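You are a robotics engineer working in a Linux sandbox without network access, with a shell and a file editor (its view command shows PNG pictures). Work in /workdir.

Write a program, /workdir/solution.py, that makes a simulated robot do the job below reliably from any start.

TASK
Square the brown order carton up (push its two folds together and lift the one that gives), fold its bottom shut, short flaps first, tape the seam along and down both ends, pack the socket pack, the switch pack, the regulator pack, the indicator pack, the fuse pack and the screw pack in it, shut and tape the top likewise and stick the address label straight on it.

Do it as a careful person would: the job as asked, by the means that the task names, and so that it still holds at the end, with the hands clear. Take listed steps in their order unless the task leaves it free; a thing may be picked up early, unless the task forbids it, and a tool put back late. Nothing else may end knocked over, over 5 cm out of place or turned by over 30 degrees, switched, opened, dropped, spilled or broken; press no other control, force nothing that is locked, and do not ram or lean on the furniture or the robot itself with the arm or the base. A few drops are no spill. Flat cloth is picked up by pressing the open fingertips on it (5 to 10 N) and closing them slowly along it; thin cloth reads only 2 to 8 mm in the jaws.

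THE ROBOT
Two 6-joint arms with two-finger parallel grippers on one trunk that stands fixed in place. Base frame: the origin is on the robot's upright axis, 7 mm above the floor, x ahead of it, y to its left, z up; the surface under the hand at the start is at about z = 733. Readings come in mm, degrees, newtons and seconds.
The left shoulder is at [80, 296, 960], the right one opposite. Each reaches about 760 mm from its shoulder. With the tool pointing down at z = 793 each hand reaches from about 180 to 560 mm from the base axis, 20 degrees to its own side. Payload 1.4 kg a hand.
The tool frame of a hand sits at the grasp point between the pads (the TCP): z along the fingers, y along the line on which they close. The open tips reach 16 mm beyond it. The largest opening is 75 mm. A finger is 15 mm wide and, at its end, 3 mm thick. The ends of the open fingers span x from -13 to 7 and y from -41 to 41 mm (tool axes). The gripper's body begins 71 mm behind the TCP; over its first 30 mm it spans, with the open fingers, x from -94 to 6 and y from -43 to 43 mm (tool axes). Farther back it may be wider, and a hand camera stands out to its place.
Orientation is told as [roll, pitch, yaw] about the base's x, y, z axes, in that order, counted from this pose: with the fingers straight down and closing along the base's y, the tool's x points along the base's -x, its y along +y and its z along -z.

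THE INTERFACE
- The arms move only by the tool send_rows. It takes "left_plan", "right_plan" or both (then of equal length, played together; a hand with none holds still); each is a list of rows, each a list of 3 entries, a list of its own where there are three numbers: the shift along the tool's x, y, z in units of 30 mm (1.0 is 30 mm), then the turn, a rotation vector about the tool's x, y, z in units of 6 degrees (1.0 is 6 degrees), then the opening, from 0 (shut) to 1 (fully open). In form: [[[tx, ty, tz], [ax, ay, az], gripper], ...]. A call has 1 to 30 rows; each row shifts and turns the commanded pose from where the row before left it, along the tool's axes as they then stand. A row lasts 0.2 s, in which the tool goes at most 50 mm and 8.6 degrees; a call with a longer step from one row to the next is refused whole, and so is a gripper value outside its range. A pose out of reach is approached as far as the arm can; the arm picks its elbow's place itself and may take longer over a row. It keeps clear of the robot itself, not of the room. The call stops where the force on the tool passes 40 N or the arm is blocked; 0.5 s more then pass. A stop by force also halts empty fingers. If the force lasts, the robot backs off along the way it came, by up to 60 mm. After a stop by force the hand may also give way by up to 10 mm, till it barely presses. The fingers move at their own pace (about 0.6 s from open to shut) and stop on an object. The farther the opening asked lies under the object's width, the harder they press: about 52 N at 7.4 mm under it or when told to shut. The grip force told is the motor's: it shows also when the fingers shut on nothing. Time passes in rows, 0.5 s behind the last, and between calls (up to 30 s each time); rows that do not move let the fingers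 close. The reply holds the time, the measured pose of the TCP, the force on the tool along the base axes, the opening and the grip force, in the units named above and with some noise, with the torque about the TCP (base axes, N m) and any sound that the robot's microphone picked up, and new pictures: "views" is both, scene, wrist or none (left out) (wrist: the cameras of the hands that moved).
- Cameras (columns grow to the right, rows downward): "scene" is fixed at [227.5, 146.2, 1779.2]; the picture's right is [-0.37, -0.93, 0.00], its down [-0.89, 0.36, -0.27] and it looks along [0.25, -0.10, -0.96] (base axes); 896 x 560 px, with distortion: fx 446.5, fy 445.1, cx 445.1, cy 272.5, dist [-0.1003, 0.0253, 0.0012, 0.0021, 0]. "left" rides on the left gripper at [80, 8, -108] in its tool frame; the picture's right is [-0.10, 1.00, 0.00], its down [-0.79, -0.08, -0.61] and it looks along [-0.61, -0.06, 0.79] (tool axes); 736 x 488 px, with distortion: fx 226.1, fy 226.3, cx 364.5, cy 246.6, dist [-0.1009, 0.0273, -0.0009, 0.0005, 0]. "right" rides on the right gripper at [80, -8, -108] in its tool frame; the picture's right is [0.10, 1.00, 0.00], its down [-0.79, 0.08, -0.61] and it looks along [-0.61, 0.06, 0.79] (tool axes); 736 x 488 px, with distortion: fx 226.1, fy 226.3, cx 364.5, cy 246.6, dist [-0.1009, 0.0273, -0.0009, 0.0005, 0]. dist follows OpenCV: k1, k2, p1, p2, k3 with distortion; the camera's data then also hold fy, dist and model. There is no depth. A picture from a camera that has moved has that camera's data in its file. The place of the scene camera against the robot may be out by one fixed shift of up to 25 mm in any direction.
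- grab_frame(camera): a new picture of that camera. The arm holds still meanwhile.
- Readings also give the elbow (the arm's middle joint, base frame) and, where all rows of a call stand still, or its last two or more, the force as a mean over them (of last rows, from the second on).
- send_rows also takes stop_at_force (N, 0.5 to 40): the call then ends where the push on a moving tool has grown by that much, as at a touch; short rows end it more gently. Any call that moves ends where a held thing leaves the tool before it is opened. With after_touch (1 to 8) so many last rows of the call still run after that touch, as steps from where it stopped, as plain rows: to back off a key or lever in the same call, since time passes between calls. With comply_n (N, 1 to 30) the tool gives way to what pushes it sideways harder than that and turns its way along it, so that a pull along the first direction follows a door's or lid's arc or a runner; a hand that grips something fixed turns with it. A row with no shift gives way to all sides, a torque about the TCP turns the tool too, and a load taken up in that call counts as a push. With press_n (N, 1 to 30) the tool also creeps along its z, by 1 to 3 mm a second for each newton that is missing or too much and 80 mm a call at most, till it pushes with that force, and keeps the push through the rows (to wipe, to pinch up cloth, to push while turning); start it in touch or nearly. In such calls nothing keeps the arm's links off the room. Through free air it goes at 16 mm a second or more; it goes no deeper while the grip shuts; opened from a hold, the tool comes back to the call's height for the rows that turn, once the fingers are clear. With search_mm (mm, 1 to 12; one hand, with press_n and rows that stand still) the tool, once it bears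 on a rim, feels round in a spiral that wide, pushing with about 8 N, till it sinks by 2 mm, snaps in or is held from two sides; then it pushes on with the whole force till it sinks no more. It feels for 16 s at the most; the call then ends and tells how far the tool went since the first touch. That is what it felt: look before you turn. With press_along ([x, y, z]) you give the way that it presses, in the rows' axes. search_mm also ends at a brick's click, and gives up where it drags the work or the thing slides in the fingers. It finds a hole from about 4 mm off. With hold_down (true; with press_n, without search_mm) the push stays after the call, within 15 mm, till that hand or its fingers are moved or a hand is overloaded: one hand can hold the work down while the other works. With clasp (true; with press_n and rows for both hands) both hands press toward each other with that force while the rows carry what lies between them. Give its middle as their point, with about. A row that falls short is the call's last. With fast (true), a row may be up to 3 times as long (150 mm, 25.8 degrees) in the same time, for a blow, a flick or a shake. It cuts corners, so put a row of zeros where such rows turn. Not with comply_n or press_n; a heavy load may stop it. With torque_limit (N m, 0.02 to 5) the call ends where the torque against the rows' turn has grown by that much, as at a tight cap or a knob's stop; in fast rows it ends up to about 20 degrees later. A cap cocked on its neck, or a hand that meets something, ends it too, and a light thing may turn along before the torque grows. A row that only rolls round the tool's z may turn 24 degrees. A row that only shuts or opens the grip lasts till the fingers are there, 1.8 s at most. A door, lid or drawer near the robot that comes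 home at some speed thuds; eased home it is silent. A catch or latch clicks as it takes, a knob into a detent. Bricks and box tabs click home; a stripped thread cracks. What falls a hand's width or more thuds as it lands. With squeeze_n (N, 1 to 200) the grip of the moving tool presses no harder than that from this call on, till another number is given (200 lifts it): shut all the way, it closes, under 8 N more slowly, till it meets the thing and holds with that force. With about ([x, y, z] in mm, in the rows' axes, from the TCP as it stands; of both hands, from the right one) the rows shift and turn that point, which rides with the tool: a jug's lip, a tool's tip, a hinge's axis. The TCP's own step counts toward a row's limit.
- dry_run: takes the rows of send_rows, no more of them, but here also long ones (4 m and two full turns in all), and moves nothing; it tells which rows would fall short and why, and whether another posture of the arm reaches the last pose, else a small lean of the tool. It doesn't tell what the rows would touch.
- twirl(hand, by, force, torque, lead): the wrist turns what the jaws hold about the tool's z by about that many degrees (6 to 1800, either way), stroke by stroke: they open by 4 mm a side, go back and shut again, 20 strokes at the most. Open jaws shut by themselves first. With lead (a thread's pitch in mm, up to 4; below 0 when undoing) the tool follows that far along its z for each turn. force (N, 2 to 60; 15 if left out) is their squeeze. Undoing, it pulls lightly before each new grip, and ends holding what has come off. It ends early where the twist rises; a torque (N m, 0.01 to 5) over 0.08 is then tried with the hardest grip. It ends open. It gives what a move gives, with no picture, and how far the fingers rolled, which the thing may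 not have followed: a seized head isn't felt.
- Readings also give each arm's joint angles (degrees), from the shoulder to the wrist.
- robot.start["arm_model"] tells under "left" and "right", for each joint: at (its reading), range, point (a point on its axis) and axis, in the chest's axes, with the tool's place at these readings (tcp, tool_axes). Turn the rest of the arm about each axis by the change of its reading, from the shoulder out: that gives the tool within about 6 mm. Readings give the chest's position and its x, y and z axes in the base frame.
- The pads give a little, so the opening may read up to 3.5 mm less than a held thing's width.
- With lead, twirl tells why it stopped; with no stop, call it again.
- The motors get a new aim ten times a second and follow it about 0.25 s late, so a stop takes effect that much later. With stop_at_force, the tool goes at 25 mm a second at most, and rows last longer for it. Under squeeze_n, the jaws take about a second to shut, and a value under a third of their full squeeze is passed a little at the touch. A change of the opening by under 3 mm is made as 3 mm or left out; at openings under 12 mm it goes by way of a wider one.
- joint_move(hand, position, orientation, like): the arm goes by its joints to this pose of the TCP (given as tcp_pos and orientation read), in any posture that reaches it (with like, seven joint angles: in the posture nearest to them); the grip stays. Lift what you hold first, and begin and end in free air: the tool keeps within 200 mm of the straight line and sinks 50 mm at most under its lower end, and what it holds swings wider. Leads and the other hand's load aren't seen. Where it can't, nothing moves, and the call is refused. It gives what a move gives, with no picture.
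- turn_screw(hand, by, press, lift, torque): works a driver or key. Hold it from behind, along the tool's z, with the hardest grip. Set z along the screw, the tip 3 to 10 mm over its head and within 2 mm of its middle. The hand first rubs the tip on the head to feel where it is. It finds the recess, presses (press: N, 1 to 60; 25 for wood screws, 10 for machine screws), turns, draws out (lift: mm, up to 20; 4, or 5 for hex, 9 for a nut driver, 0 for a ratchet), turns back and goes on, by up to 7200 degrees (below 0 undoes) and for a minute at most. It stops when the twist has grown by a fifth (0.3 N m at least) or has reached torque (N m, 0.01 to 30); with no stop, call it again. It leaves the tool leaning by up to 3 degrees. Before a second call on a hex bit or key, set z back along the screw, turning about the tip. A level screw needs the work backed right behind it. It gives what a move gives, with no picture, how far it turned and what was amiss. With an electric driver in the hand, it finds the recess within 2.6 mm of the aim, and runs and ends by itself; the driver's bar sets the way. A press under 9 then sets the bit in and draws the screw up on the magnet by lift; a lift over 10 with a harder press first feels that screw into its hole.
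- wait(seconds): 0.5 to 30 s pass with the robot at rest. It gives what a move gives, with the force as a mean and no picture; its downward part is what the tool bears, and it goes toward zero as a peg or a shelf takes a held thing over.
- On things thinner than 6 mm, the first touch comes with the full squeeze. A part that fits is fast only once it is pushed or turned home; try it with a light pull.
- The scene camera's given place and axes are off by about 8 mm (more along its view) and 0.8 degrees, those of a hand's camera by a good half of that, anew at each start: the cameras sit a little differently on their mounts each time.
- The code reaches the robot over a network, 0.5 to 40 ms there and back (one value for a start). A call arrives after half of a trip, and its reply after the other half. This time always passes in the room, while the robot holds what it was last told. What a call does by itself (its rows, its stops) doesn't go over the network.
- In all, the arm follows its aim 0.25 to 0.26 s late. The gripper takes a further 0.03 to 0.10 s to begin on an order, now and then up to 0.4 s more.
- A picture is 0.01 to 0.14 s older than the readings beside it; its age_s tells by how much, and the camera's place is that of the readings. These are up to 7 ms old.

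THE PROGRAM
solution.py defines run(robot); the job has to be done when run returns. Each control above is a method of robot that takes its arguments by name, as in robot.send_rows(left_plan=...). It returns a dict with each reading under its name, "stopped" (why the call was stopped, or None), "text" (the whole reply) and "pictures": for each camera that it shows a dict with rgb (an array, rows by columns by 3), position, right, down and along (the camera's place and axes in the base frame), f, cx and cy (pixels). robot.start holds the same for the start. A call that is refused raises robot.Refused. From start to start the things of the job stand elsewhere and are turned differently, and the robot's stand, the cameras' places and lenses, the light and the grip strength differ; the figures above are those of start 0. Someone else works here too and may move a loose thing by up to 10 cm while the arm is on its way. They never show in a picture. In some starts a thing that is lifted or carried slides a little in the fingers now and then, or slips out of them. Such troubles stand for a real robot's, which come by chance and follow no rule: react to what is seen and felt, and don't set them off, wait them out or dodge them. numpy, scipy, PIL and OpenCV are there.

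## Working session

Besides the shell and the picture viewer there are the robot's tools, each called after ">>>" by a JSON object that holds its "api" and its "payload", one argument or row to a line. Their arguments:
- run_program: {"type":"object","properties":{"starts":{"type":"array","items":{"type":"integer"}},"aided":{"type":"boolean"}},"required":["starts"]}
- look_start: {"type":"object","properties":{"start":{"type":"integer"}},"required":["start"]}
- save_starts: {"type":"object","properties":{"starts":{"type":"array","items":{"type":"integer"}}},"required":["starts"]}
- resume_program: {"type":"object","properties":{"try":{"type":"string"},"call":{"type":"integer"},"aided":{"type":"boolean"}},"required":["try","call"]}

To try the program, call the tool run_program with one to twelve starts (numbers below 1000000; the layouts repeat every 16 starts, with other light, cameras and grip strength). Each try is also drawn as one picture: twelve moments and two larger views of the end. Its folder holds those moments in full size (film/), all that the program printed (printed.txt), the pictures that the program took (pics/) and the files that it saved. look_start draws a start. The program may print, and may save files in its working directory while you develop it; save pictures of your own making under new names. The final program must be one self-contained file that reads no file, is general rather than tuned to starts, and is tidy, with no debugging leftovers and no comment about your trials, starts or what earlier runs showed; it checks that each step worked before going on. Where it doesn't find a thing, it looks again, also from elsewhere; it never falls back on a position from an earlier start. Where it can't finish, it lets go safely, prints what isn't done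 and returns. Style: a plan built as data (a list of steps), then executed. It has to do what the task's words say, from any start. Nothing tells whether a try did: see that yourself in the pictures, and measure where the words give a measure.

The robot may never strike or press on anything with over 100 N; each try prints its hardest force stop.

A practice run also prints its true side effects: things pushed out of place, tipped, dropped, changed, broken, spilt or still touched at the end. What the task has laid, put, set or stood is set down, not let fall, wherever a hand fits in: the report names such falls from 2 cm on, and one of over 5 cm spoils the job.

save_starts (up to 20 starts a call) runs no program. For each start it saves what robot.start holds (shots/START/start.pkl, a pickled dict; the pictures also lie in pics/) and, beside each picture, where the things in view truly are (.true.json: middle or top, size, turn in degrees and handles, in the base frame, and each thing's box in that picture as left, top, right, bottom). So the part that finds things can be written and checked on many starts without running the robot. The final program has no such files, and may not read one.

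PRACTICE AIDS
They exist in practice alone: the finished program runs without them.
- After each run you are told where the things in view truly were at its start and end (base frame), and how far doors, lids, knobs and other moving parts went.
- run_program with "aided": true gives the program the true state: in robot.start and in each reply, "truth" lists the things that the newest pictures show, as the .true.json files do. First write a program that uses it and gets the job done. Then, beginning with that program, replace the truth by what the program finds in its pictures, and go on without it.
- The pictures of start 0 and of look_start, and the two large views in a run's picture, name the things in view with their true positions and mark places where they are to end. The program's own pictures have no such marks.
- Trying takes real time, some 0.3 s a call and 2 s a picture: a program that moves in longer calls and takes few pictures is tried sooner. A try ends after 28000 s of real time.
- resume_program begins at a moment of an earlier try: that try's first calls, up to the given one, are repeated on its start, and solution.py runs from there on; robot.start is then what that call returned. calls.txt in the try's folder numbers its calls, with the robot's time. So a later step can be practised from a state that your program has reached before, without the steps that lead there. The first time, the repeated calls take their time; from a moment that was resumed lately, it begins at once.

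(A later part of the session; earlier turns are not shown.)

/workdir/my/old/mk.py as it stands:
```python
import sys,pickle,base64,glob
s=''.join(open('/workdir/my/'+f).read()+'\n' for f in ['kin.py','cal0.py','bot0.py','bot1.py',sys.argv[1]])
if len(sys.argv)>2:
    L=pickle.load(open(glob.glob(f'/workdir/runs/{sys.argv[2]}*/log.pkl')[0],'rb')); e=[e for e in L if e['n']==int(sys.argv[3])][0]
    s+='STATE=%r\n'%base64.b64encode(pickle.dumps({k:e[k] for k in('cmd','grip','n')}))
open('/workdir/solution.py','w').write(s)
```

```bash
cd /workdir; cat src/c_see.py src/d_world.py
```

```text
# ---------------------------------------------------------------- seeing

def colours(shift=0.0, card=.4):
    """Lowest and highest hue, saturation and brightness (the table's is 1), for the packs' shift of hue
    and the carton's saturation."""
    return {"brown": ((20, .55 * card, .22), (46, card + .25, 9)),
            "green": ((90, .28, .25), (150, 1, 9)),
            "yellow": ((39 + shift / 2, 1.1 * card, .3), (64, 1, 9)),
            "orange": ((11 + shift, 1.22 * card, .3), (32 + shift, 1, 9)),
            "red": ((-24, .38, .2), (11 + shift, 1, 9)),
            "navy": ((185, .11, .1), (245, .7, 1)),
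            "scarlet": ((-22, .3, .15), (15, 1, 9)),
            "amber": ((17, card + .1, .15), (42, 1, 9))}


def lookup(image, pixels):
    pixels = pixels.astype(np.float32)
    return cv2.remap(image, pixels[..., 0], pixels[..., 1], cv2.INTER_LINEAR) / np.float32(255)


def hue_image(rgb):
    hsv = cv2.cvtColor(rgb.astype(np.float32), cv2.COLOR_RGB2HSV)
    hsv[..., 0] = (hsv[..., 0] + 40) % 360 - 40
    return hsv


def own_hand(width):
    """Solids, in the tool's axes, that cover the gripper as its own camera sees it."""
    parts = [prism(rectangle(-98, 10, -56, 56), -110, -62), prism(rectangle(-80, -6, -40, 40), -260, -110)]
    for side in (1, -1):
        inner = width / 2 - 2
        parts.append(np.array([prism(rectangle(-90, 10, inner, inner + 46), -70, 0)[0],
                               prism(rectangle(-9, 10, inner, inner + 9), 0, 19)[1]]) * (1, side, 1))
    return parts


class View:
    """A hand camera's picture, free of distortion, whose place follows the arm's trim."""

    def __init__(self, picture, arm, other):
        self.arm, self.q = arm, arm.q
        p, R = arm.told
        self.seat = (R.T @ (picture["position"] - p),
                     R.T @ np.array([picture[axis] for axis in ("right", "down", "along")]).T)
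        self.focus, self.middle = vec(picture["f"], picture.get("fy", picture["f"])), vec(picture["cx"], picture["cy"])
        lens = np.vstack([np.column_stack([np.diag(self.focus), self.middle]), EZ])
        raw = cv2.undistort(picture["rgb"], lens, vec(*picture.get("dist", np.zeros(5))))
        self.rgb = cv2.GaussianBlur(raw, (0, 0), .6)
        self.free = self.unblocked(raw.any(-1), other)

    def pose(self):
        p, R = self.arm.place(self.q)
        return p + R @ (self.seat[0] + self.arm.trim[15:18]), R @ from_rotvec(self.arm.trim[18:]) @ self.seat[1]

    def rays(self, pixels):
        """Unit rays in the camera's axes."""
        rays = np.concatenate([(pixels - self.middle) / self.focus, np.ones((*pixels.shape[:-1], 1))], -1)
        return rays / np.linalg.norm(rays, axis=-1, keepdims=True)

    def project(self, points):
        eye, axes = self.pose()
        local = (points - eye) @ axes
        return local[..., :2] / np.maximum(local[..., 2:], .1) * self.focus + self.middle

    def unblocked(self, filled, other):
        """The part of the picture that neither hand nor arm hides."""
        height, width = filled.shape
        rays = self.rays(np.stack(np.meshgrid(np.arange(1.5, width, 4), np.arange(1.5, height, 4)), -1))
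        hidden = np.zeros(rays.shape[:2], bool)
        for solid in own_hand(self.arm.width):
            hidden |= pierced(faces(solid), self.seat[0] + self.arm.trim[15:18], rays @ self.seat[1].T)
        eye, axes = self.pose()
        for *centre, radius in (*other.balls(other.posture(other.q)), *self.arm.balls(self.arm.goal)[WRIST_BALL:]):
            local = (centre - eye) @ axes
            hidden |= rays @ local > math.sqrt(max(0, local @ local - (radius + 10) ** 2))
        shown = cv2.resize((~hidden).astype(np.uint8), (width, height)) & filled
        return 255 * cv2.erode(shown, np.ones((5, 5)))

    def tint(self):
        """The colour cast, from the many grey pixels."""
        pixels = self.rgb[::4, ::4].reshape(-1, 3)
        logs = np.log(pixels[(pixels.max(1) < 245) & (pixels.min(1) > 25)])
        return np.exp(np.median(logs - logs.mean(1, keepdims=True), 0))

    def balance(self, grey, limits):
        self.grey = grey
        hsv = hue_image(self.rgb / 255 / grey)
        self.mask = {colour: cv2.inRange(hsv, *span) & self.free for colour, span in limits.items()}
        self.mask["white"] = (np.clip(160 * (hsv[..., 2] * (1 - hsv[..., 1]) - .3), 0, 255)).astype(np.uint8) & self.free


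class Thing:
    """Something made of coloured prisms; x is its place, its turn and whatever else shapes it."""

    def __init__(self, name, build, x, frame):
        self.name, self.build, self.x, self.frame = name, build, np.array(x, float), frame
        self.halo = 0.0

    def pose(self, x=None):
        x = self.x if x is None else x
        origin, axes = self.frame()
        return origin + axes[:, :2] @ x[:2], axes @ rot(EZ, x[2])

    def parts(self, x=None):
        x = self.x if x is None else x
        origin, axes = self.pose(x)
        return [(colour, origin + solid @ axes.T) for colour, solid in self.build(*x[3:])]

    def corners(self, x=None):
        return np.vstack([solid.reshape(-1, 3) for _, solid in self.parts(x)])


def outline(solid, eye):
    """The pairs of corners that bound a prism as seen from the eye, each pair in the same sense."""
    normals, offsets = faces(solid)
    front, n = normals @ eye > offsets, solid.shape[1]
    rays = solid.reshape(-1, 3) - eye
    return [(a, b) if cross(rays[a], rays[b]) @ rays.mean(0) < 0 else (b, a) for i in range(n)
            for a, b, other in ((i, (i + 1) % n, n), (n + i, n + (i + 1) % n, n + 1), (i, n + i, (i - 1) % n))
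            if front[i] != front[other]]


def edges(view, thing, things, radius):
    """Where the thing's outline truly runs: the two corners of each edge and a ray that touches it.
    Also gives the number of outline points that were in sight."""
    eye, found, first, tried = view.pose()[0], [np.zeros((0, 5))], 0, 0
    parts = thing.parts()
    hiding = [faces(solid) for other in things if other is not thing for _, solid in other.parts()]
    for colour, solid in parts:
        corners, start = solid.reshape(-1, 3), first
        first += len(corners)
        spots = [(i, j, t) for i, j in outline(solid, eye) for length in [norm(corners[i] - corners[j])] if length > 8
                 for t in np.linspace(0, 1, int(length / (5 + length / 30)) + 2)[1:-1]]
        if not colour or not spots:
            continue
        i, j, t = map(np.array, zip(*spots))
        along = corners[j] - corners[i]
        points = corners[i] + t[:, None] * along
        outward = np.cross(along, points - eye)
        outward *= (np.sign(((points - corners.mean(0)) * outward).sum(1)) / np.linalg.norm(outward, axis=1))[:, None]
        pixels = view.project(points)
        keep = lookup(view.free, pixels[None])[0] > .5
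        if not keep.any():
            continue
        for planes in hiding + [faces(other) for shade, other in parts if shade and other is not solid]:
            keep &= ~pierced(planes, eye, points + 2 * outward - eye)
        tried += keep.sum()
        normals = (view.project(points + along * 1e-3) - pixels)[:, ::-1] * (1, -1)
        normals *= (np.sign(((view.project(points + outward) - pixels) * normals).sum(1))
                    / (np.linalg.norm(normals, axis=1) + 1e-12))[:, None]
        good, true = crossings(view, colour, pixels, normals, radius)
        found.append(np.column_stack([start + i, start + j, view.rays(true)])[keep & good])
    found = np.vstack(found)
    return (found[:, 0].astype(int), found[:, 1].astype(int), found[:, 2:]), tried


def crossings(view, colour, pixels, normals, radius):
    """Along each normal: whether the colour gives way to something grey, and exactly where."""
    steps = np.arange(-radius - 4, radius + 4.1, .5)
    lines = pixels[:, None] + steps[:, None] * normals[:, None]
    total = np.cumsum(lookup(view.mask[colour], lines), 1)
    drop = (2 * total[:, 8:-8] - total[:, 2:-14] - total[:, 14:-2]) / 6 * (1 - .004 * abs(steps[8:-8]))
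    near = np.take_along_axis(lines, (drop.argmax(1)[:, None] + np.arange(1, 16))[..., None], 1)
    shades = lookup(view.rgb, near) / view.grey
    inside, outside = shades[:, :3].mean(1), shades[:, -3:].mean(1) + 1e-6
    good = (drop.max(1) > (.08 if colour == "white" else .7)) & (lookup(view.free, near).min(1) > .5)
    telling = inside - outside
    telling -= .95 * outside * ((telling * outside).sum(1) / (outside ** 2).sum(1))[:, None]
    share = np.einsum("nkc,nc->nk", shades[:, 2:-2] - outside[:, None], telling)
    share = np.clip(share / (((inside - outside) * telling).sum(1)[:, None] + 1e-9), 0, 1)
    return good & (outside.min(1) > .68 * outside.max(1)), near[:, 2] + normals * (share.sum(1)[:, None] / 2 - .25)


def misses(pose, corners, match):
    """How far, in pixels, the matched rays pass outside their edges."""
    (eye, axes), (i, j, rays) = pose, match
    normals = np.cross(corners[i] - eye, corners[j] - eye)
    return 226 * (normals * (rays @ axes.T)).sum(1) / np.linalg.norm(normals, axis=1)


def refine(thing, views, things, spread=(15, 15, 10), radii=(8, 4, 3)):
    """Fits the thing to its outlines; gives the share of the outline that agrees."""
    start = thing.x.copy()
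    for radius in radii:
        found = [(view.pose(), *edges(view, thing, things, radius)) for view in views]

        def residuals(x):
            corners = thing.corners(x)
            return np.concatenate([misses(pose, corners, match) for pose, match, _ in found]) - thing.halo

        thing.x, r = solve(residuals, thing.x, vec(*spread), max(.8, radius / 5), centre=start)
    return float(np.exp(-r * r / 3).sum() / (15 + sum(tried for *_, tried in found)))


CELL = 4
GRID = np.stack(np.meshgrid(np.arange(40, 960, CELL), np.arange(-760, 800, CELL), 0, indexing="ij"), -1)[:, :, 0]


def paint(chart, points, value, origin=GRID[0, 0]):
    """Fills the hull of some points on a chart of the table."""
    cells = (points.reshape(-1, 3) - origin)[:, 1::-1] / CELL
    cv2.fillConvexPoly(chart, cv2.convexHull((16 * cells).astype(np.int32)), value, shift=4)


def overhead(views, colour, z):
    """For each cell of a level plane, the share of the views that show the colour there."""
    seen, count, points = 0, .02, (GRID + z * EZ).astype(np.float32)
    for view in views:
        pixels, sight = view.project(points), view.pose()[0] - points
        weight = np.maximum(sight[..., 2], 0) ** 2 / np.einsum("ijk,ijk->ij", sight, sight)
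        seen, count = seen + weight * lookup(view.mask[colour], pixels), count + weight * lookup(view.free, pixels)
    return (seen / count).astype(np.float32)


def search(thing, views, layers, yaws, allowed, count=3):
    """The places and turns at which the thing best matches the views, seen at a height for each colour."""
    charts = {colour: overhead(views, colour, z) for colour, z in layers.items()}
    charts = {colour: np.maximum(chart, np.percentile(chart, 70)) for colour, chart in charts.items()}
    parts, scores = thing.build(*thing.x[3:]), []
    half = int(max(np.linalg.norm(solid[..., :2], axis=-1).max() for _, solid in parts) / CELL) + 5
    for yaw in yaws:
        score = 0
        for colour, chart in charts.items():
            inside, whole = np.zeros((2, 2 * half + 1, 2 * half + 1), np.uint8)
            for shade, solid in parts:
                for image, value in ((whole, 1), (inside, int(shade == colour))):
                    paint(image, solid @ rot(EZ, yaw).T, value, -half * CELL)
            around = cv2.dilate(whole, cv2.getStructuringElement(cv2.MORPH_ELLIPSE, (7, 7))) - inside
            score = score + cv2.filter2D(chart, -1, inside / inside.sum() - around / around.sum())
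        scores.append(score * allowed)
    best, turn, places = np.max(scores, 0), np.argmax(scores, 0), []
    for _ in range(count):
        cell = np.unravel_index(best.argmax(), best.shape)
        places.append((float(best[cell]), vec(*GRID[cell][:2], yaws[turn[cell]])))
        best[np.linalg.norm(GRID - GRID[cell], axis=-1) < 30] = 0
    return [place for score, place in places if score >= .6 * places[0][0]]


def landmark(views, colour):
    """A small patch of one colour that many views agree on: its place, and each view's ray to it."""
    blobs = []
    for view in views:
        count, labels, stats, middles = cv2.connectedComponentsWithStats(view.mask[colour])
        cut = np.unique(labels[cv2.erode(view.free, np.ones((5, 5)), borderValue=0) < 1])
        eye, axes = view.pose()
        for k in range(1, count):
            ray = view.rays(middles[k])
            far = (eye[2] - 760) / max(-(axes @ ray)[2], .02)
            if k not in cut and stats[k, 4] > 40 and 25 < far * math.sqrt(stats[k, 4] * ray[2] ** 3) / 226 < 130:
                blobs.append((view, ray, eye, axes @ ray, eye + far * axes @ ray))
    options = [(point, [(view, ray) for view, ray, eye, way, _ in blobs if unit(point - eye) @ way > cs(10)[0]])
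               for *_, point in blobs]
    return max(options, key=lambda option: len({id(view) for view, _ in option[1]}), default=(NOTHING, []))


# ---------------------------------------------------------------- the things of the job

PACKS = {"socket pack": ("green", (50, 62, 44)), "switch pack": ("navy", (50, 62, 44)),
         "regulator pack": ("orange", (50, 60, 42)), "indicator pack": ("red", (48, 60, 28)),
         "fuse pack": ("yellow", (48, 60, 32)), "screw pack": ("white", (40, 55, 30))}
# The carton, outside: half its length and width, its board, and a flap's length.
LONG, WIDE, BOARD, FLAP = 113.5, 78.5, 3.5, 75.0


def pack_shape(colour, size):
    top = rectangle(-size[0] / 2, size[0] / 2, -size[1] / 2, size[1] / 2)
    if colour == "white":
        return lambda: [(colour, prism(top, size[2] - .1, size[2]))]
    return lambda: [(colour, prism(top, 0, size[2]))]


def lying_carton(opening):
    """The carton on its front wall, top flaps towards x; its end walls stand at the opening angle."""
    c, s = cs(opening)
    inner = [vec(110, BOARD), vec(-110, BOARD), vec(-110 - 150 * c, BOARD + 150 * s), vec(110 - 150 * c, BOARD + 150 * s)]
    walls = []
    for a, b, half in zip(inner, inner[1:] + inner[:1], (128.5, 125, 128.5, 125)):
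        out = BOARD * unit(vec(a[1] - b[1], b[0] - a[0]))
        walls.append(("brown", prism([a, b, b + out, a + out], -half, half)[..., [2, 0, 1]]))
    return walls


def gun_shape():
    """The tape gun on its side, from the middle of its handle: head, roll, hub and handle."""
    return [(None, prism([(50, -30), (247, -45), (247, -19), (150, 50)], 0, 54)),
            ("amber", prism(disc(128.5, 25, 53), 5.5, 54.5)), ("scarlet", prism(disc(128.5, 25, 33), 54, 55)),
            ("scarlet", prism(rectangle(-59.5, 67, -10, 10), 15, 44.5))]


def feeder_shape():
    """The feeder, from the middle of its label, whose free end lies towards -x."""
    return [(None, prism(rectangle(-33, 85, -60, 60), 0, 75)), ("white", prism(rectangle(-57, 57, -38, 38), 75.4, 75.5))]


def board_shape():
    return [("white", prism(rectangle(0, 70, -210, 210), 0, 450))]


class World:
    """Where the things are, as far as the hands' cameras have shown."""

    def __init__(self, arms):
        self.arms, self.level, self.grey, self.limits = arms, 741.0, {}, colours()
        self.carton = Thing("carton", lying_carton, (0, 0, 0, 2), self.table)
        self.gun = Thing("tape gun", gun_shape, NOTHING, self.table)
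        self.feeder = Thing("label", feeder_shape, NOTHING, self.table)
        self.board = Thing("board", board_shape, NOTHING, self.table)
        self.packs = [Thing(name, pack_shape(*kind), NOTHING, self.table) for name, kind in PACKS.items()]
        self.things = [self.carton, self.gun, self.feeder, *self.packs]

    def table(self):
        return self.level * EZ, np.eye(3)

    def learn_colours(self, views):
        spots = GRID[65:165:2, 80:330:2] + self.level * EZ
        for hand, arm in self.arms.items():
            own = [view for view in views if view.arm is arm]
            tint = np.median([view.tint() for view in own], 0)
            shades = np.vstack([lookup(view.rgb, pixels)[lookup(view.free, pixels) > .9]
                                for view in own for pixels in [view.project(spots)]]) / tint
            self.grey[hand] = tint * np.median(shades.max(1)[shades.min(1) > .75 * shades.max(1)])
        self.balance(views)
        green, brown = (np.median(hue_image(np.vstack([view.rgb[view.mask[colour] > 0][::9] / view.grey
                                                       for view in views])[None])[0], 0) for colour in ("green", "brown"))
        self.limits = colours(float(np.clip(green[0] - 119, -9, 9)), float(brown[1]))
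        self.balance(views)

    def balance(self, views):
        for view in views:
            view.balance(self.grey[view.arm.hand], self.limits)

    def adjust(self, residuals, x, spread, noise, rounds):
        """Fits both arms' trims together with some further unknowns."""
        left, right = self.arms.values()

        def whole(y):
            left.trim, right.trim = y[:21].copy(), y[21:42].copy()
            return residuals(y[42:])

        y, r = solve(whole, np.concatenate([left.trim, right.trim, x]), np.concatenate([TRIM_SPREAD, TRIM_SPREAD, spread]),
                     noise, rounds, np.concatenate([TRIM, TRIM, x]))
        return y[42:], r

    def trim_roughly(self, views):
        marks = [landmark(views, colour) for colour in ("green", "yellow", "red", "orange")]

        def residuals(x):
            poses = {view: view.pose() for view in views}
            return 226 * np.concatenate([unit((point - poses[view][0]) @ poses[view][1]) - ray
                                         for point, (_, sights) in zip(x.reshape(-1, 3), marks) for view, ray in sights])

        x = np.concatenate([point for point, _ in marks])
        for noise in (15, 4):
            x, r = self.adjust(residuals, x, np.tile((60, 60, 8), len(marks)), noise, 3)
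        print('rough', [len(m[1]) for m in marks], x, np.median(abs(r)))  #DEV

    def trim_finely(self, views, things, radii):
        for radius in radii:
            matches = [(view, k, match) for view in views for k, thing in enumerate(things)
                       for match, _ in [edges(view, thing, self.things, radius)] if len(match[0])]

            def residuals(x):
                self.level = x[-1]
                for thing, values in zip(things, x[:-1].reshape(-1, 4)):
                    thing.x[:3], thing.halo = values[:3], values[3]
                poses, corners = {view: view.pose() for view in views}, [thing.corners() for thing in things]
                return np.concatenate([misses(poses[view], corners[k], match) - things[k].halo
                                       for view, k, match in matches])

            x = vec(*np.ravel([(*thing.x[:3], thing.halo) for thing in things]), self.level)
            r = self.adjust(residuals, x, vec(*(20, 20, 10, .2) * len(things), 20), max(.8, radius / 5), 2)[1]
            print('fine', radius, len(r), np.median(abs(r)).round(2))  #DEV
        return r

    def spot(self, thing, views, known, exact=True):
        """Searches the whole table for a thing, away from those known; gives how well it fits."""
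        allowed = np.ones(GRID.shape[:2], np.uint8)
        for other in known:
            for _, solid in other.parts() if other is not thing else ():
                paint(allowed, solid, 0)
        if thing is not self.board:
            paint(allowed, np.vstack([self.board.corners(), self.board.corners() + 400 * EX]), 0)
        layers = {colour: self.level + solid[..., 2].max() for colour, solid in thing.build(*thing.x[3:]) if colour}
        yaws = range(-180, 180, 6) if thing is self.gun else range(-90, 90, 6)
        if thing is self.board:
            layers, yaws, allowed = {"white": self.level + 10}, range(-24, 25, 3), allowed * (GRID[..., 0] > 540)
        places, fits = search(thing, views, layers, yaws, cv2.erode(allowed, np.ones((7, 7)))), []
        thing.x[:3] = places[0]
        if not exact:
            return None
        for place in places:
            for turn in (0, 90) if thing in self.packs else (0,):
                thing.x[:3] = place + turn * EZ
                fits.append((refine(thing, views, known, (15, 15, 10, 1)[:len(thing.x)]), list(thing.x)))
        fit, thing.x[:] = max(fits)
        print('spot', thing.name, thing.x, [round(f, 2) for f, _ in fits])  #DEV
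        return fit

    def find_edge(self, views):
        """The table's near edge: the line along which the picture brightens most."""
        chart = np.log(overhead(views, "white", self.level) + .2)
        step = np.clip(np.roll(chart, -2, 0) - np.roll(chart, 2, 0), -.1, .15)
        middles = np.array([thing.corners().mean(0) for thing in self.things])
        ys, options = np.arange(-450, 650, 12), []
        for near, slope in itertools.product(range(150, 460, 3), np.arange(-.4, .4, .008)):
            if (middles[:, 0] - near - slope * middles[:, 1]).min() > 15:
                cells = (np.stack([ys, np.maximum(near + slope * ys, 140)], -1) - GRID[0, 0, 1::-1]) / CELL
                options.append((lookup(step, cells[None]).sum(), near, slope))
        _, near, slope = max(options)
        self.edge = near * EX, unit(vec(1, -slope, 0))

    def turn_carton_right(self, views):
        """Of the flat carton's two like turns, takes the one that has its flaps' slits in the right place."""
        origin, axes = self.carton.pose()
        other = vec(*(origin - 150 * axes[:, 1])[:2], wrap(self.carton.x[2] + 180), 2)

        def slits(x):
            origin, axes = self.carton.pose(x)
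            points = origin + np.array([[(t, u, 11) for u in range(-56, -23)] for t in (-110, -90, -70, 70, 90, 110)]) @ axes.T
            lines = [line for view in views for pixels in [view.project(points)]
                     for line in lookup(view.rgb, pixels)[..., 0][lookup(view.free, pixels).min(1) > .5]]
            return np.mean([line.min() / (np.median(line) + 1e-6) for line in lines])

        print('slits', slits(self.carton.x), slits(other))  #DEV
        self.carton.x = min(self.carton.x, other, key=slits)

    def survey(self, views):
        self.learn_colours(views)
        self.trim_roughly(views)
        self.spot(self.board, views, [], False)
        for i, thing in enumerate(self.things):
            self.spot(thing, views, self.things[:i], False)
        self.turn_carton_right(views)
        self.trim_finely(views, self.things, (14, 8, 5))
        self.turn_carton_right(views)
        fits = {thing: self.spot(thing, views, self.things) for thing in self.things[1:]}
        r = self.trim_finely(views, [self.carton, *(thing for thing in fits if fits[thing] > .25)], (4, 3))
        self.spot(self.board, views, [], False)
        self.find_edge(views)
        return fits, r
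```

```bash
cd /workdir/my; cat core.py dev.py mk.py mock.py last.sh
```

```text
HANDS = ("left", "right")
TIP = vec(0, 0, 15)
STIFFNESS = np.radians([80, 80, 80, 10, 10, 10])
FRICTION = vec(.28, .62, .56, .5, .45, .4)
FLEX = vec(.04, .04, .04, .1, .1, .1)
NOTHING = np.zeros(3)


def joint_torques(hand, q, force, at):
    p, R, (sh, el, j4, w) = fk(hand, q, True)
    s = SIDE[hand]
    a = math.radians(-s * q[0])
    n = vec(-math.sin(a), math.cos(a), 0)
    origins = np.array([sh - 20 * vec(n[1], -n[0], 0), sh, el, j4, w, w])
    axes = np.array([-s * EZ, n, n, n, s * np.cross(unit(w - j4), n), -s * R[:, 2]])
    return (np.cross(p + R @ at - origins, force) * axes).sum(1) / 1000


class Way:
    def __init__(self, point, R, at=NOTHING, grip=None, force=NOTHING):
        self.R, self.at, self.grip, self.force = R, np.array(at, float), grip, np.array(force, float)
        self.point = np.array(point, float)
        self.p = self.point - R @ self.at

    def but(self, shift=NOTHING, **changes):
        return Way(**{**dict(point=self.point + shift, R=self.R, at=self.at, grip=self.grip, force=self.force), **changes})

    def toward(self, other, t):
        start = self.p + self.R @ other.at
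        R = from_rotvec(rotvec(other.R @ self.R.T) * t) @ self.R
        return Way(start + (other.point - start) * t, R, other.at, other.grip, self.force + (other.force - self.force) * t)


def angle(R, S):
    return float(np.linalg.norm(rotvec(R @ S.T)))


class Arm:
    def __init__(self, hand, reading):
        self.hand = hand
        self.offset, self.sag, self.base, self.mount = np.zeros((4, 6))
        self.load = (0.0, NOTHING)
        self.lead = np.zeros(6)
        self.sent = None
        self.read(reading)
        self.grip = min(1.0, self.width / 75)
        self.rest()

    def read(self, reading):
        self.told = np.array(reading[self.hand + "_tcp_pos"], float), from_rpy(reading[self.hand + "_orientation"])
        self.q = ik(self.hand, *self.told)[0]
        self.width = reading[self.hand + "_grip_width"]
        self.sent = self.sent or self.told
        self.lag = ik(self.hand, *self.sent)[0] - self.q
        self.p, self.R = self.place(self.q - FLEX * self.lag)

    def rest(self):
        self.p, self.R = self.place(self.q - FLEX * self.lag)
        self.goal = Way(self.p, self.R)
        self.q_goal = self.q.copy()

    def place(self, q):
        p, R = fk(self.hand, q + self.offset + self.sag * gravity(self.hand, q))
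        foot, B = vec(60, 300 * SIDE[self.hand], 900), from_rotvec(self.base[3:])
        return foot + self.base[:3] + B @ (p - foot), B @ R

    def joints(self, way):
        foot, B = vec(60, 300 * SIDE[self.hand], 900), from_rotvec(self.base[3:])
        q, margin = ik(self.hand, foot + B.T @ (way.p - foot - self.base[:3]), B.T @ way.R)
        q = q - self.offset
        return q - self.sag * gravity(self.hand, q)

    def strain(self, q, way):
        torque = joint_torques(self.hand, q, way.force, way.at) + joint_torques(self.hand, q, EZ * self.load[0], self.load[1])
        return torque / STIFFNESS * (1 + FLEX)

    def point(self, at=TIP):
        return self.p + self.R @ at

    def aims(self, ways):
        aims, worst = [ik(self.hand, *self.sent)[0]], (0,)
        for way in ways:
            q = self.joints(way)
            self.lead = np.clip(self.lead + 3 * (q - self.q_goal), -FRICTION, FRICTION)
            self.q_goal, self.goal = q, way
            aim = q + self.strain(q, way) + self.lead
            aims.append(np.clip(aim, Q_MIN + vec(0, 0, 20, 0, 2, 0), Q_MAX))
            worst = max(worst, (abs(aims[-1] - aim).max(), tuple(aim.round()), tuple(way.point.round())))  #DEV
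        if worst[0] > .5: print('  !limit', self.hand, *map(np.array, worst[1:]))  #DEV
        return aims

    def stride(self, qa, qb):
        (p, R), (r, S) = fk(self.hand, qa), fk(self.hand, qb)
        return max(np.linalg.norm(p - r) / 46, angle(R, S) / 8)

    def row(self, q, grip):
        (p0, R0), (p, R) = self.sent, fk(self.hand, q)
        self.sent = p, R
        self.grip = self.grip if grip is None else grip
        return [(R0.T @ (p - p0) / 30).tolist(), (rotvec(R0.T @ R) / 6).tolist(), float(self.grip)]

    def steps(self, a, b, speed, turn):
        strain = self.strain(self.joints(b), b) - self.strain(self.joints(a), a)
        far = max(np.linalg.norm(b.p - a.p), np.linalg.norm(b.point - a.p - a.R @ b.at))
        return max(1, math.ceil(max(far / speed, angle(a.R, b.R) / turn) + abs(strain * vec(3, 3, 3, 1, 1, 1)).max() / 3))

    def swing(self, a, b, speed, turn):
        qa, qb = self.joints(a), self.joints(b)
        poses = [self.place(qa + (qb - qa) * i / 12) for i in range(13)]
        pace = max(max(np.linalg.norm(u[0] - v[0]) / speed, angle(u[1], v[1]) / turn) for u, v in zip(poses, poses[1:]))
        n = max(1, math.ceil(12 * pace))
        ways = [Way(*self.place(qa + (qb - qa) * i / n), grip=b.grip) for i in range(1, n + 1)]
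        return ways[:-1] + [b.but(ways[-1].p - b.p)]


class Rig:
    def __init__(self, robot):
        self.robot = robot
        self.reply = robot.start
        self.arm = {hand: Arm(hand, robot.start) for hand in HANDS}

    def take(self, reply):
        self.reply = reply
        for arm in self.arm.values():
            arm.read(reply)

    def play(self, paths, **options):
        n = max(map(len, paths.values()))
        paths = {hand: (path + path[-1:] * n)[:n] for hand, path in paths.items()}
        aims = {hand: self.arm[hand].aims(path) for hand, path in paths.items()}
        beats = []
        for i in range(n):
            stride = max(self.arm[hand].stride(q[i], q[i + 1]) for hand, q in aims.items())
            parts = 1 if stride < 1 else math.ceil(1.3 * stride)
            beats += [(i, (k + 1) / parts) for k in range(parts)]
        for first in range(0, len(beats), 30):
            plans = {hand + "_plan": [self.arm[hand].row(q[i] + (q[i + 1] - q[i]) * t, paths[hand][i].grip) for i, t in beats[first:first + 30]] for hand, q in aims.items()}
            self.take(self.robot.send_rows(**plans, **options))
            if self.reply["stopped"]:
                for hand in HANDS:
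                    self.arm[hand].sent = self.arm[hand].told
                    self.arm[hand].read(self.reply)
                    self.arm[hand].rest()
                return False
        return True

    def move(self, speed=30, turn=6, options={}, **routes):
        routes = {hand: [self.arm[hand].goal] + (route if isinstance(route, list) else [route]) for hand, route in routes.items()}
        paths = {hand: [] for hand in routes}
        for i in range(1, max(map(len, routes.values()))):
            legs = {hand: (route[min(i - 1, len(route) - 1)], route[min(i, len(route) - 1)]) for hand, route in routes.items()}
            n = max(self.arm[hand].steps(a, b, speed, turn) for hand, (a, b) in legs.items())
            for hand, (a, b) in legs.items():
                paths[hand] += [a.toward(b, (k + 1) / n) for k in range(n)]
        return self.play(paths, **options)

    def swing(self, speed=36, turn=6.5, **targets):
        return self.play({hand: self.arm[hand].swing(self.arm[hand].goal, way, speed, turn) for hand, way in targets.items()})

    def jaws(self, rows=4, options={}, **grips):
        return self.play({hand: [self.arm[hand].goal.but(grip=grip)] * rows for hand, grip in grips.items()}, **options)
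import builtins, pickle, base64, cv2, time
np.set_printoptions(precision=1,suppress=True,linewidth=200)
import resource; resource.setrlimit(resource.RLIMIT_CPU,(600,600))
_out=open('out.txt','w')
def print(*a): builtins.print(*a,file=_out,flush=True)
class Halt(Exception): pass
class Spy:
    abort=True
    def __init__(s,robot): s.robot=robot; s.n=0; s.log=[]; s.start=robot.start; s.Refused=robot.Refused; s.rig=None; s.T={}; s.last=robot.start
    def __getattr__(s,name):
        def call(**kw):
            r=getattr(s.robot,name)(**kw); s.n+=1; s.last=r
            extra=[l for l in r['text'].split('\n') if l and not l.startswith(('time','left_','right_','chest','truth','pictures','stops so far')) and 'joints allow' not in l and len(l)<400]
            if extra and name!='grab_frame': print('  >>',s.n,extra)
            for t in r.get('truth') or []: s.T[t['name']]=t
            s.log.append(dict(n=s.n,r={k:v for k,v in r.items() if k!='text'},arms=s.rig and {h:{k:(dict(v.__dict__) if k=='goal' else v) for k,v in a.__dict__.items()} for h,a in s.rig.arm.items()}))
            if r.get('stopped') and s.abort: raise Halt()
            return r
        return call
class Dev(Rig):
    def setcal(s,st):
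        if STATE: return
        for h,a in s.arm.items():
            c=CAL[st,h]; a.offset,a.sag,a.base,a.mount=[np.array(c[k]) for k in('off','sag','base','mount')]; a.rest()
    def show(s,tag,hs=HANDS):
        for h in ([hs] if isinstance(hs,str) else hs):
            a=s.arm[h]; g=a.goal
            print(s.robot.n,tag,h[0],a.point(g.at),'err',a.point(g.at)-g.point,rotvec(a.R@g.R.T),'F',np.array(s.reply[h+'_contact_force']),'q',a.q.round().astype(int),'g',a.width)
    def pic(s,c='scene'): return s.robot.grab_frame(camera=c)['pictures'][c]
    def truth(s,*keys):
        for t in s.robot.last.get('truth',[]):
            if any(k in t['name'] for k in keys): print('   T',t['name'].replace('brown order carton','c'),*[f'{k} {t[k]}' for k in('centre','yaw','tilt','now','handles') if k in t and (k!='handles' or 'gun' in t['name'])])
    def angles(s):
        T=s.robot.last.get('truth',[])
        print('   A',s.robot.n,' '.join(''.join(w[0] for w in t['name'].split()[3:])+'=%d'%round(t['now']) for t in sorted(T,key=lambda t:t['name'][::-1]) if 'now' in t and abs(t['now'])>1.5 and 'back wall' not in t['name']),[(t['centre'],t['yaw'],t['tilt']) for t in T if t['name']=='brown order carton'])
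    def jway(s,h,q,**k): return Way(*s.arm[h].place(np.array(q,float)),**k)
STATE=None
def run(robot):
    spy=Spy(robot)
    if STATE:
        st=pickle.loads(base64.b64decode(STATE)); spy.n=st['n']
        if 'left_tcp_pos' not in spy.start: spy.start=st['reading']
        off=max(np.abs(np.array(spy.start[h+k])-st['reading'][h+k]).max() for h in HANDS for k in('_tcp_pos','_grip_width'))
        if off>4: print('DIVERGED',off,spy.start.get('stopped')); return
    for t in robot.start.get('truth') or []: spy.T[t['name']]=t
    b=spy.rig=Dev(spy)
    if STATE:
        for h,a in b.arm.items():
            g=a.goal; a.__dict__.update(st['arms'][h]); g.__dict__.update(a.goal); a.goal=g; a.read(spy.start)
    try: main(b)
    except Halt: print('HALT')
    finally: pickle.dump(spy.log,open('log.pkl','wb'))

def carton(b):
    b.pic(); t=b.robot.T['brown order carton']; return vec(*t['centre'])-2*EZ,rot(EZ,t['yaw'])
def cs(a): return math.cos(math.radians(a)),math.sin(math.radians(a))
def autocal(b): b.setcal({489:10}.get(int(b.robot.T['brown order carton']['centre'][0]),2 if b.robot.T['brown order carton']['yaw']<-92 else 5))
def box(b,z=734,sign=1):
    if 'Mock' in str(b.robot.robot): return vec(424,-24,734),rot(EZ,30)
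    if 'brown order carton' not in b.robot.T: b.pic()
    t=b.robot.T['brown order carton']; B=rot(EZ,t['yaw']+90)
    return vec(*t['centre'][:2],z)+sign*76.75*B[:,0],B
def aim(az,pitch,roll=0):
    e=vec(*cs(az),0); c,s=cs(pitch); return tool(e*c-EZ*s,-e*s-EZ*c)@rot(EZ,roll)
import sys,pickle,base64,glob
s=''.join(open('/workdir/my/'+f).read()+'\n' for f in ['kin.py','cal0.py','core.py','dev.py',sys.argv[1]])
if len(sys.argv)>2:
    L=pickle.load(open(glob.glob(f'/workdir/runs/{sys.argv[2]}*/log.pkl')[0],'rb')); n=int(sys.argv[3]); e=[e for e in L if e['n']==n][0]
    rd=[x['r'] for x in L if x['n']<=n and 'left_tcp_pos' in x['r']][-1]
    s+='STATE=%r\n'%base64.b64encode(pickle.dumps(dict(n=n,arms=e['arms'],reading={k:v for k,v in rd.items() if k not in('pictures','truth')})))
open('/workdir/solution.py','w').write(s)
import subprocess
if subprocess.run('timeout 100 python3 /workdir/my/mock.py 2>&1 | tail -25; exit ${PIPESTATUS[0]}',shell=True,executable='bash').returncode: open('/workdir/solution.py','w').write('def run(robot): pass\n'); print('MOCK FAILED')
"""Run /workdir/solution.py against a kinematic mock: catches crashes, limits, body and hand-hand clearance."""
import sys,os,pickle,glob,runpy,resource
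sys.path.insert(0,'/workdir/my'); from kin import *
os.makedirs('/tmp/mock',exist_ok=True); os.chdir('/tmp/mock')
def spheres(h,q):
    p,R,(sh,el,j4,w)=fk(h,q,True); a=math.radians(-SIDE[h]*q[0]); n=vec(-math.sin(a),math.cos(a),0); x0=np.cross(n,unit(w-j4))
    T=[(0,0,10,6),(-12,0,-15,17),(-25,0,-45,30),(-25,20,-80,28),(-25,-20,-80,28),(-68,20,-80,28),(-68,-20,-80,28),(-44,0,-125,33),(80,8*SIDE[h],-108,20),(40,0,-115,8)]
    return np.array([[*(p+R@t[:3]),t[3]] for t in T]+[[*w,33],[*(w-60*x0),38],[*j4,42]]+[[*(j4+(el-j4)*t),38] for t in(.25,.5,.75,1)]+[[*(el+(sh-el)*t),55] for t in(0,.2,.4,.6,.8)])
def body(S):
    d=np.linalg.norm(np.maximum(0,np.stack([S[:,0]-125,abs(S[:,1])-405,np.maximum(700-S[:,2],S[:,2]-870)],-1)),axis=-1)
    return (d-S[:,3]-25).min()
class Mock:
    class Refused(Exception): pass
    def __init__(s,start):
        s.start=start; s.r=dict(start); s.n=0; s.pose={h:(np.array(start[h+'_tcp_pos']),from_rpy(start[h+'_orientation'])) for h in SIDE}
    def send_rows(s,**k):
        s.n+=1; worst=[999,999,999]
        for i in range(max(len(k.get(h+'_plan',[])) for h in SIDE)):
            for h in SIDE:
                if h+'_plan' not in k: continue
                t,a,g=k[h+'_plan'][i]; p,R=s.pose[h]
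                if np.linalg.norm(t)*30>50 or np.linalg.norm(a)*6>8.6: raise s.Refused(f'{h} row {i} too long {t} {a}')
                s.pose[h]=p+R@t*30,R@from_rotvec(np.array(a)*6); s.r[h+'_grip_width']=g*75
            S={h:spheres(h,ik(h,*s.pose[h])[0]) for h in SIDE}; A,B=S.values()
            if G.get('GUNIN'): p,R=s.pose['right']; B=np.vstack([B]+[[*(p+R@G['Rg'].T@(vec(*g[:3])-(35,0,-8))),g[3]] for g in((-45,0,0,18),(-10,0,0,18),(105,5,0,35),(145,5,0,35),(105,45,0,35),(145,45,0,35),(190,-15,-15,18),(234,-32,-15,16),(234,-32,15,16))])
            worst=np.minimum(worst,[min(body(A),body(B)),(np.linalg.norm(A[:,None,:3]-B[:,:3],axis=-1)-A[:,3:]-B[:,3]).min(),999])
        if min(worst)<8: G['print']('  mock call',s.n,'body %d hands %d'%tuple(worst[:2]))
        for h in SIDE: s.r[h+'_tcp_pos']=s.pose[h][0].tolist(); s.r[h+'_orientation']=to_rpy(s.pose[h][1]).tolist()
        return s.wait()
    def dry_run(s,**k): return s.wait()
    def wait(s,**k): return dict(s.r,stopped=None,text='')
    def grab_frame(s,camera): return dict(s.wait(),pictures={camera:None})
if __name__=='__main__':
    G=runpy.run_path('/workdir/solution.py'); G=G['run'].__globals__
    st=pickle.load(open('/workdir/shots/10/start.pkl','rb'))
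    if G['STATE']:
        import base64; S=pickle.loads(base64.b64decode(G['STATE'])); st={**st,**S['reading']}
    m=Mock(st)
    if G['STATE']: m.pose={h:S['arms'][h]['sent'] for h in SIDE}
    try: G['run'](m)
    finally: os.system("grep -E 'mock|!' out.txt | head -20")
#!/bin/bash
# usage: last.sh [cam] [cols] [width] [crop]
P=$(ls /workdir/runs | tail -1 | cut -d_ -f1)
for D in /workdir/runs/${P}_start${S:-*}; do echo $D; cut -c1-${W:-200} $D/out.txt | tail -${N:-60}; grep -A12 Traceback $D/printed.txt | tail -8; done
[ -n "$1" ] && python3 /workdir/my/mont.py /workdir/my/m.png ${2:-3} ${3:-600} $4 $(ls /workdir/runs/${P}_start${S:-*}/pics/*.png | grep -E "$1" | grep -v /000_)
exit 0
```

```bash
cd /workdir/my; for f in e8 e10 e12 e21 e22; do echo "### $f"; cat $f.py; done
```

```text
### e8
def clasp_way(hand,M,C,f=0,gap=0,beta=38,up=28,t=24):
    s=SIDE[hand]; X,Y,Z=C.T; c,n=cs(t); e=Y*c-Z*n; cb,sb=cs(beta)
    return Way(M-s*(113.5+gap)*X+up*Z,tool(s*X*cb+e*sb,-e),(5,0,15),.8,s*f*X)
def main(b):
    autocal(b)
    b.swing(left=b.jway('left',[-10,0,90,60,90,0]),right=b.jway('right',[-10,0,90,60,90,0]))
    th=lambda:180-b.robot.T['brown order carton back wall']['now']
    O,C=carton(b); W=lambda *a:O+C@vec(*a); X,Y,Z=C.T
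    E=(0,13,15); R=b.arm['right']
    L=lambda x,z,f=0,lean=36:Way(W(x,0,z),rot(Y,-lean)@tool(C@vec(0,.1,-1),-Y),TIP,0,f*X-EZ*(1+.1*f)*(z<3))
    Rr=lambda x,z,f=0,x0=-110,lean=20,out=.1:Way(W(x,0,z),rot(Y,lean)@tool(C@vec(0,out,-1),-Y),E,20/75,-f*unit(W(x,0,z)-W(x0,0,4)))
    b.swing(left=L(-125,80),right=Rr(272,80))
    b.move(20,left=L(-121,2),right=Rr(269,7))
    b.move(5,left=L(-119,2,5),right=Rr(262,7,5)); b.show('push'); b.pic(); O=O-X*5
    b.move(8,right=Rr(255,70,5)); b.angles()
    span=lambda:np.linalg.norm(b.arm['left'].point()-b.arm['right'].point(E))
    for f in range(9,28,3):
        b.move(5,left=L(-113,2,f),right=Rr(255,70,f)); print(f,round(span(),1),th())
        if span()<340: return
        if th()>10: break
    else: return
    for a,dx,lz in ((35,0,2),(55,0,2),(65,10,14),(80,40,14),(95,70,14)):
        c,s=cs(a); f=min(8,2/s)
        b.move(8,left=L(-115+dx+(lz-2)*c/s,lz,f),right=Rr(110+dx+150*c,150*s+2,f,dx-110,20+(a-35)*.5,.2)); b.angles()
    b.show(a); b.pic()
    M=W(dx,0,78.5); w=clasp_way('right',M,C); w=w.but(R=rot(Y,10)@w.R,shift=X*5)
    b.move(8,4,left=L(-115+dx,14,0),right=w.but(EZ*18)); b.angles()
    b.move(8,4,right=[w,clasp_way('right',M,C)]); b.angles()
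    b.move(left=[L(-135+dx,60,0),clasp_way('left',M,C,gap=20)]); b.angles()
    b.move(5,left=clasp_way('left',M,C)); b.angles(); b.pic()
    K=lambda M,a,f=6,gap=0:{h:clasp_way(h,M,rot(-X,a)@C,f,gap) for h in HANDS}
    b.move(**K(M,0)); b.angles(); b.show('clasp')
    b.move(10,**K(M+EZ*85,0)); b.angles(); b.pic()
    M=vec(430,10,M[2]); C=rot(EZ,-90); X=C[:,0]
    for a in(30,60,90): b.move(10,4,**K(M+EZ*85,a)); b.angles()
    b.show('turned'); b.pic()
    b.move(6,**K(M+EZ*48,90)); b.angles(); b.move(**K(M+EZ*48,90,0)); b.move(6,**K(M+EZ*48,90,0,30)); b.pic(); b.angles()
### e10
def clasp_way(hand,M,C,f=0,gap=0,beta=38,up=28,t=24):
    s=SIDE[hand]; X,Y,Z=C.T; c,n=cs(t); e=Y*c-Z*n; cb,sb=cs(beta)
    return Way(M-s*(113.5+gap)*X+up*Z,tool(s*X*cb+e*sb,-e),(5,0,15),.8,s*f*X)
def main(b):
    O,C=carton(b); O[2]=734; W=lambda *a:O+C@vec(*a); X,Y,Z=C.T
    R=b.arm['right']; L=b.arm['left']
    b.move(right=R.goal.but(force=-4*EZ-X),left=L.goal.but(force=NOTHING))
    b.move(10,left=[L.goal.but(-25*X+4*EZ),L.goal.but(-60*X+80*EZ),L.goal.but(-140*X+130*EZ)]); b.angles()
    A=lambda a,n:R.goal.but(point=W(110+150*cs(a)[0],0,150*cs(a)[1]+6),force=-n*EZ)
    for a,n in((105,4),(115,3),(125,3),(135,2.5),(142,2.5),(125,1.5),(110,1),(95,0)):
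        b.move(8,right=A(a,n)); b.angles()
    b.move(right=R.goal.but(EZ*50)); O,C=carton(b); b.angles(); X,Y,Z=C.T
    if abs(b.robot.T['brown order carton back wall']['now']-90)>12: return
    M=W(0,0,78.5)
    K=lambda M,a,f=6,gap=0:{h:clasp_way(h,M,rot(-X,a)@C,f,gap) for h in HANDS}
    b.move(**K(M+EZ*90,0,0,50)); b.move(**K(M,0,0,50)); b.move(8,**K(M,0,0,-2)); b.angles()
    b.move(**K(M,0)); b.angles(); b.show('clasp')
    b.move(10,**K(M+EZ*85,0)); b.angles(); b.pic()
    M=vec(430,10,M[2]); C=rot(EZ,-90); X=C[:,0]
    for a in(30,60,90): b.move(10,4,**K(M+EZ*85,a)); b.angles()
    b.show('turned'); b.pic()
    b.move(6,**K(M+EZ*48,90)); b.angles(); b.move(**K(M+EZ*48,90,0)); b.move(6,**K(M+EZ*48,90,0,30)); b.pic(); b.angles()
### e12
def clasp_way(hand,M,C,f=0,gap=0,beta=12,up=0,t=10,g=.7):
    s=SIDE[hand]; X,Y,Z=C.T; c,n=cs(t); e=Y*c-Z*n; cb,sb=cs(beta)
    return Way(M-s*(113.5+gap)*X+up*Z,tool(s*X*cb+e*sb,-e),(5,0,15),g,s*f*X)
def main(b):
    K=lambda M,a,f=7,gap=0:{h:clasp_way(h,M,rot(-X,a)@C,f,gap) for h in HANDS}
    O,C=carton(b); X=C[:,0]; M=O+78.5*EZ
    b.swing(**K(M+EZ*120,0,0,40))
    b.move(**K(M,0,0,30)); b.move(8,**K(M,0,0,-2)); b.move(**K(M,0)); b.show('clasp')
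    H=lambda a:734+78.5*cs(a)[0]+128.5*cs(a)[1]
    b.move(10,**K(M+EZ*20,0)); b.angles()
    M0=M; C=rot(EZ,-90); X=C[:,0]
    for a in(10,20,35,50,70,90):
        M=M0+(vec(430,0,0)-M0)*a/90; M[2]=H(a)+18
        b.move(10,4,**K(M,a)); b.angles()
    b.show('turned'); b.pic()
    b.move(5,**K(M-EZ*18,90)); b.angles(); b.move(**K(M-EZ*18,90,0)); b.move(8,**K(M-EZ*18,90,0,30)); b.pic(); b.angles()
### e21
def main(b):
    O,B=vec(414.1,5.9,734),rot(EZ,15); V,U,_=B.T
    def S(a,f=0,off=0,r=55):
        c,s=cs(a); cb,sb=cs(30+.27*a); out={}
        for h in HANDS:
            u=SIDE[h]*U; n=u*c+EZ*s
            out[h]=Way(O+111.75*u+178*EZ+r*(EZ*c-u*s)+(5+off)*n,tool(-u*cb-EZ*sb+.15*V,u),TIP,0,-f*n)
        return out
    b.move(**S(60)); b.move(10,**S(80,1)); b.move(10,**S(105,2.5)); b.move(10,**S(130,3.5)); b.move(10,**S(150,4)); b.angles(); b.show('over')
    b.robot.wait(seconds=25); b.move(10,**S(120,1)); b.move(10,**S(90)); b.move(10,**S(60)); b.angles()
    def P(O,yaw,half,z,az,a=0,f=0,off=0,r=0,pitch=30):
        c,s=cs(a); out={}
        for h,k in zip(HANDS,az):
            u=SIDE[h]*rot(EZ,yaw)@EY; n=u*c+EZ*s
            out[h]=Way(O+half*u+z*EZ+r*(EZ*c-u*s)+(5+off)*n,aim(k,pitch),TIP,0,-f*n)
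        return out
    Y=lambda y,z=160,**k:P(O+vec(10,-30,0)*(y-15)/15,y,111.75,z,(-75,75+y*.3),pitch=12,**k)
    b.move(**Y(15,215,off=20)); b.move(**Y(15,off=20)); b.move(8,**Y(15)); b.move(**Y(15,f=3))
    b.move(8,4,**Y(30,f=3)); b.move(**Y(30)); b.move(**Y(30,off=25)); b.move(**Y(30,240,off=35)); b.angles()
    O,B=box(b); V,U,_=B.T; yaw=rotvec(B)[2]; print(O,yaw)
    S=lambda a,f=0,off=0:P(O,yaw-90,76.75,181.5,(-90,40+a*.3),a,f,off,58,30+.1*a)
    b.move(left=[S(0,0,30)['left'].but(150*U)],right=[S(0,0,30)['right'].but(-150*U)]); b.angles()
    b.move(**S(0,0,25)); b.angles(); b.move(8,**S(0)); b.angles()
    for a,f in((12,5),(30,5.5),(50,5.5),(70,5.5),(88,6)):
        b.move(8,**S(a,f)); print(a,f); b.angles()
        if a in(30,88): b.show(a)
    b.robot.wait(seconds=20)
    for a,f in((70,2),(50,0),(35,0)): b.move(8,**S(a,f))
    b.move(**S(40,0,40)); b.pic(); b.angles(); O,B=box(b); U=B[:,1]
    Hd=lambda z,g,f,u=60:Way(O+u*U+(185+z)*EZ,aim(yaw-90,40),(5,0,15),g,-f*EZ)
    b.move(left=Hd(85,1,0)); b.swing(right=b.jway('right',[0,10,90,60,90,0]))
    for z,g,f in((35,1,0),(22,.8,4),(10,.7,8),(0,.65,13)):
        b.move(6,left=Hd(z,g,f)); b.angles()
    b.show('hold','left'); b.pic('left')
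    A=b.arm['right']
    def G(H,yaw,rev,up=0,grip=None,gx=45):
        R=rot(EZ,yaw); return Way(H+R@vec(gx,0,-5)+up*EZ,R@rot(EY,-15*rev)@rot(EZ,180*rev)@DOWN,grip=grip)
    H=vec(495,-304,763); w=G(H,2,0,gx=30)
    b.swing(right=w.but(vec(-10,0,70),R=rot(EY,-15)@w.R,grip=.8)); b.move(20,right=w); b.jaws(right=0)
    A.load=(4.5,vec(-85,15,0)); H=vec(410,-390,763)
    b.move(15,right=[G(vec(460,-304,763),2,0,40,gx=30),G(H,58,0,40,gx=30)]); b.move(8,right=G(H,58,0,gx=30)); A.load=(0,NOTHING); b.jaws(2,right=0); b.jaws(right=.8)
    b.move(right=G(H,58,0,70,gx=30)); b.swing(right=G(H,58,1,70,gx=35)); b.pic('right'); b.show('rev','right'); b.truth('gun')
    b.move(15,right=G(H,58,1,gx=35)); b.jaws(right=0); b.pic('right'); b.truth('gun'); b.show('got','right'); A.load=(4.5,vec(78,-15,20))
    b.move(15,right=G(H,58,1,100,gx=35)); b.pic('right'); b.truth('gun'); b.show('up','right')
### e22
def main(b):
    O,B=vec(424.1,-18.8,734),rot(EZ,29); V,U,_=B.T; yaw=29
    def W(h,a,f=0,off=0,r=60):
        c,s=cs(a); v=SIDE[h]*V; n=v*c+EZ*s
        return Way(O+76.75*v+181.5*EZ+r*(EZ*c-v*s)+(5+off)*n,aim(-90 if h=='left' else 40+a*.3,30+.1*a),TIP,0,-f*n)
    def got(h):
        d=b.arm[h].point()-O-181.5*EZ; return math.degrees(math.atan2(76.75-SIDE[h]*d@V,d[2]))+4.8
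    f=dict(left=5,right=5); a=10
    for i in range(16):
        b.move(5,**{h:W(h,a,f[h]) for h in HANDS}); lag={h:a-got(h) for h in HANDS}; print(a,vec(*f.values()),vec(*lag.values())); b.angles()
        if a>=88: break
        f={h:min(12,max(2,f[h]+.2*lag[h])) for h in HANDS}
        if max(lag.values())<7: a=min(88,a+10)
    for k in(8,12): b.move(5,**{h:W(h,90,k) for h in HANDS}); b.angles()
    b.show('shut'); b.pic('left')
    b.robot.wait(seconds=20)
    for a,f in((90,4),(70,1),(50,0),(35,0)): b.move(8,**{h:W(h,a,f) for h in HANDS})
    b.move(**{h:W(h,40,0,40) for h in HANDS}); b.pic(); b.angles(); O,B=box(b); U=B[:,1]
    Hd=lambda z,g,f,u=60:Way(O+u*U+(185+z)*EZ,aim(yaw-90,40),(5,0,15),g,-f*EZ)
    b.swing(right=b.jway('right',[0,10,90,60,90,0])); b.move(left=Hd(85,1,0))
    for z,g,f in((35,1,0),(22,.8,4),(10,.7,8),(0,.65,13)):
        b.move(6,left=Hd(z,g,f)); b.angles()
    b.show('hold','left'); b.pic('left')
    A=b.arm['right']
    def G(H,yaw,rev,up=0,grip=None,gx=45):
        R=rot(EZ,yaw); return Way(H+R@vec(gx,0,-5)+up*EZ,R@rot(EY,-15*rev)@rot(EZ,180*rev)@DOWN,grip=grip)
    H=vec(495,-304,763); w=G(H,2,0,gx=30)
    b.swing(right=w.but(vec(-10,0,70),R=rot(EY,-15)@w.R,grip=.8)); b.move(20,right=w); b.jaws(right=0)
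    A.load=(4.5,vec(-85,15,0)); H=vec(410,-390,763)
    b.move(15,right=[G(vec(460,-304,763),2,0,40,gx=30),G(H,58,0,40,gx=30)]); b.move(8,right=G(H,58,0,gx=30)); A.load=(0,NOTHING); b.jaws(2,right=0); b.jaws(right=.8)
    b.move(right=G(H,58,0,70,gx=30)); b.swing(right=G(H,58,1,70,gx=35)); 
    b.move(15,right=G(H,58,1,gx=35)); b.jaws(right=0);  A.load=(4.5,vec(78,-15,20))
    b.move(15,right=G(H,58,1,100,gx=35)); b.pic('right'); b.truth('gun'); b.show('up','right')
```

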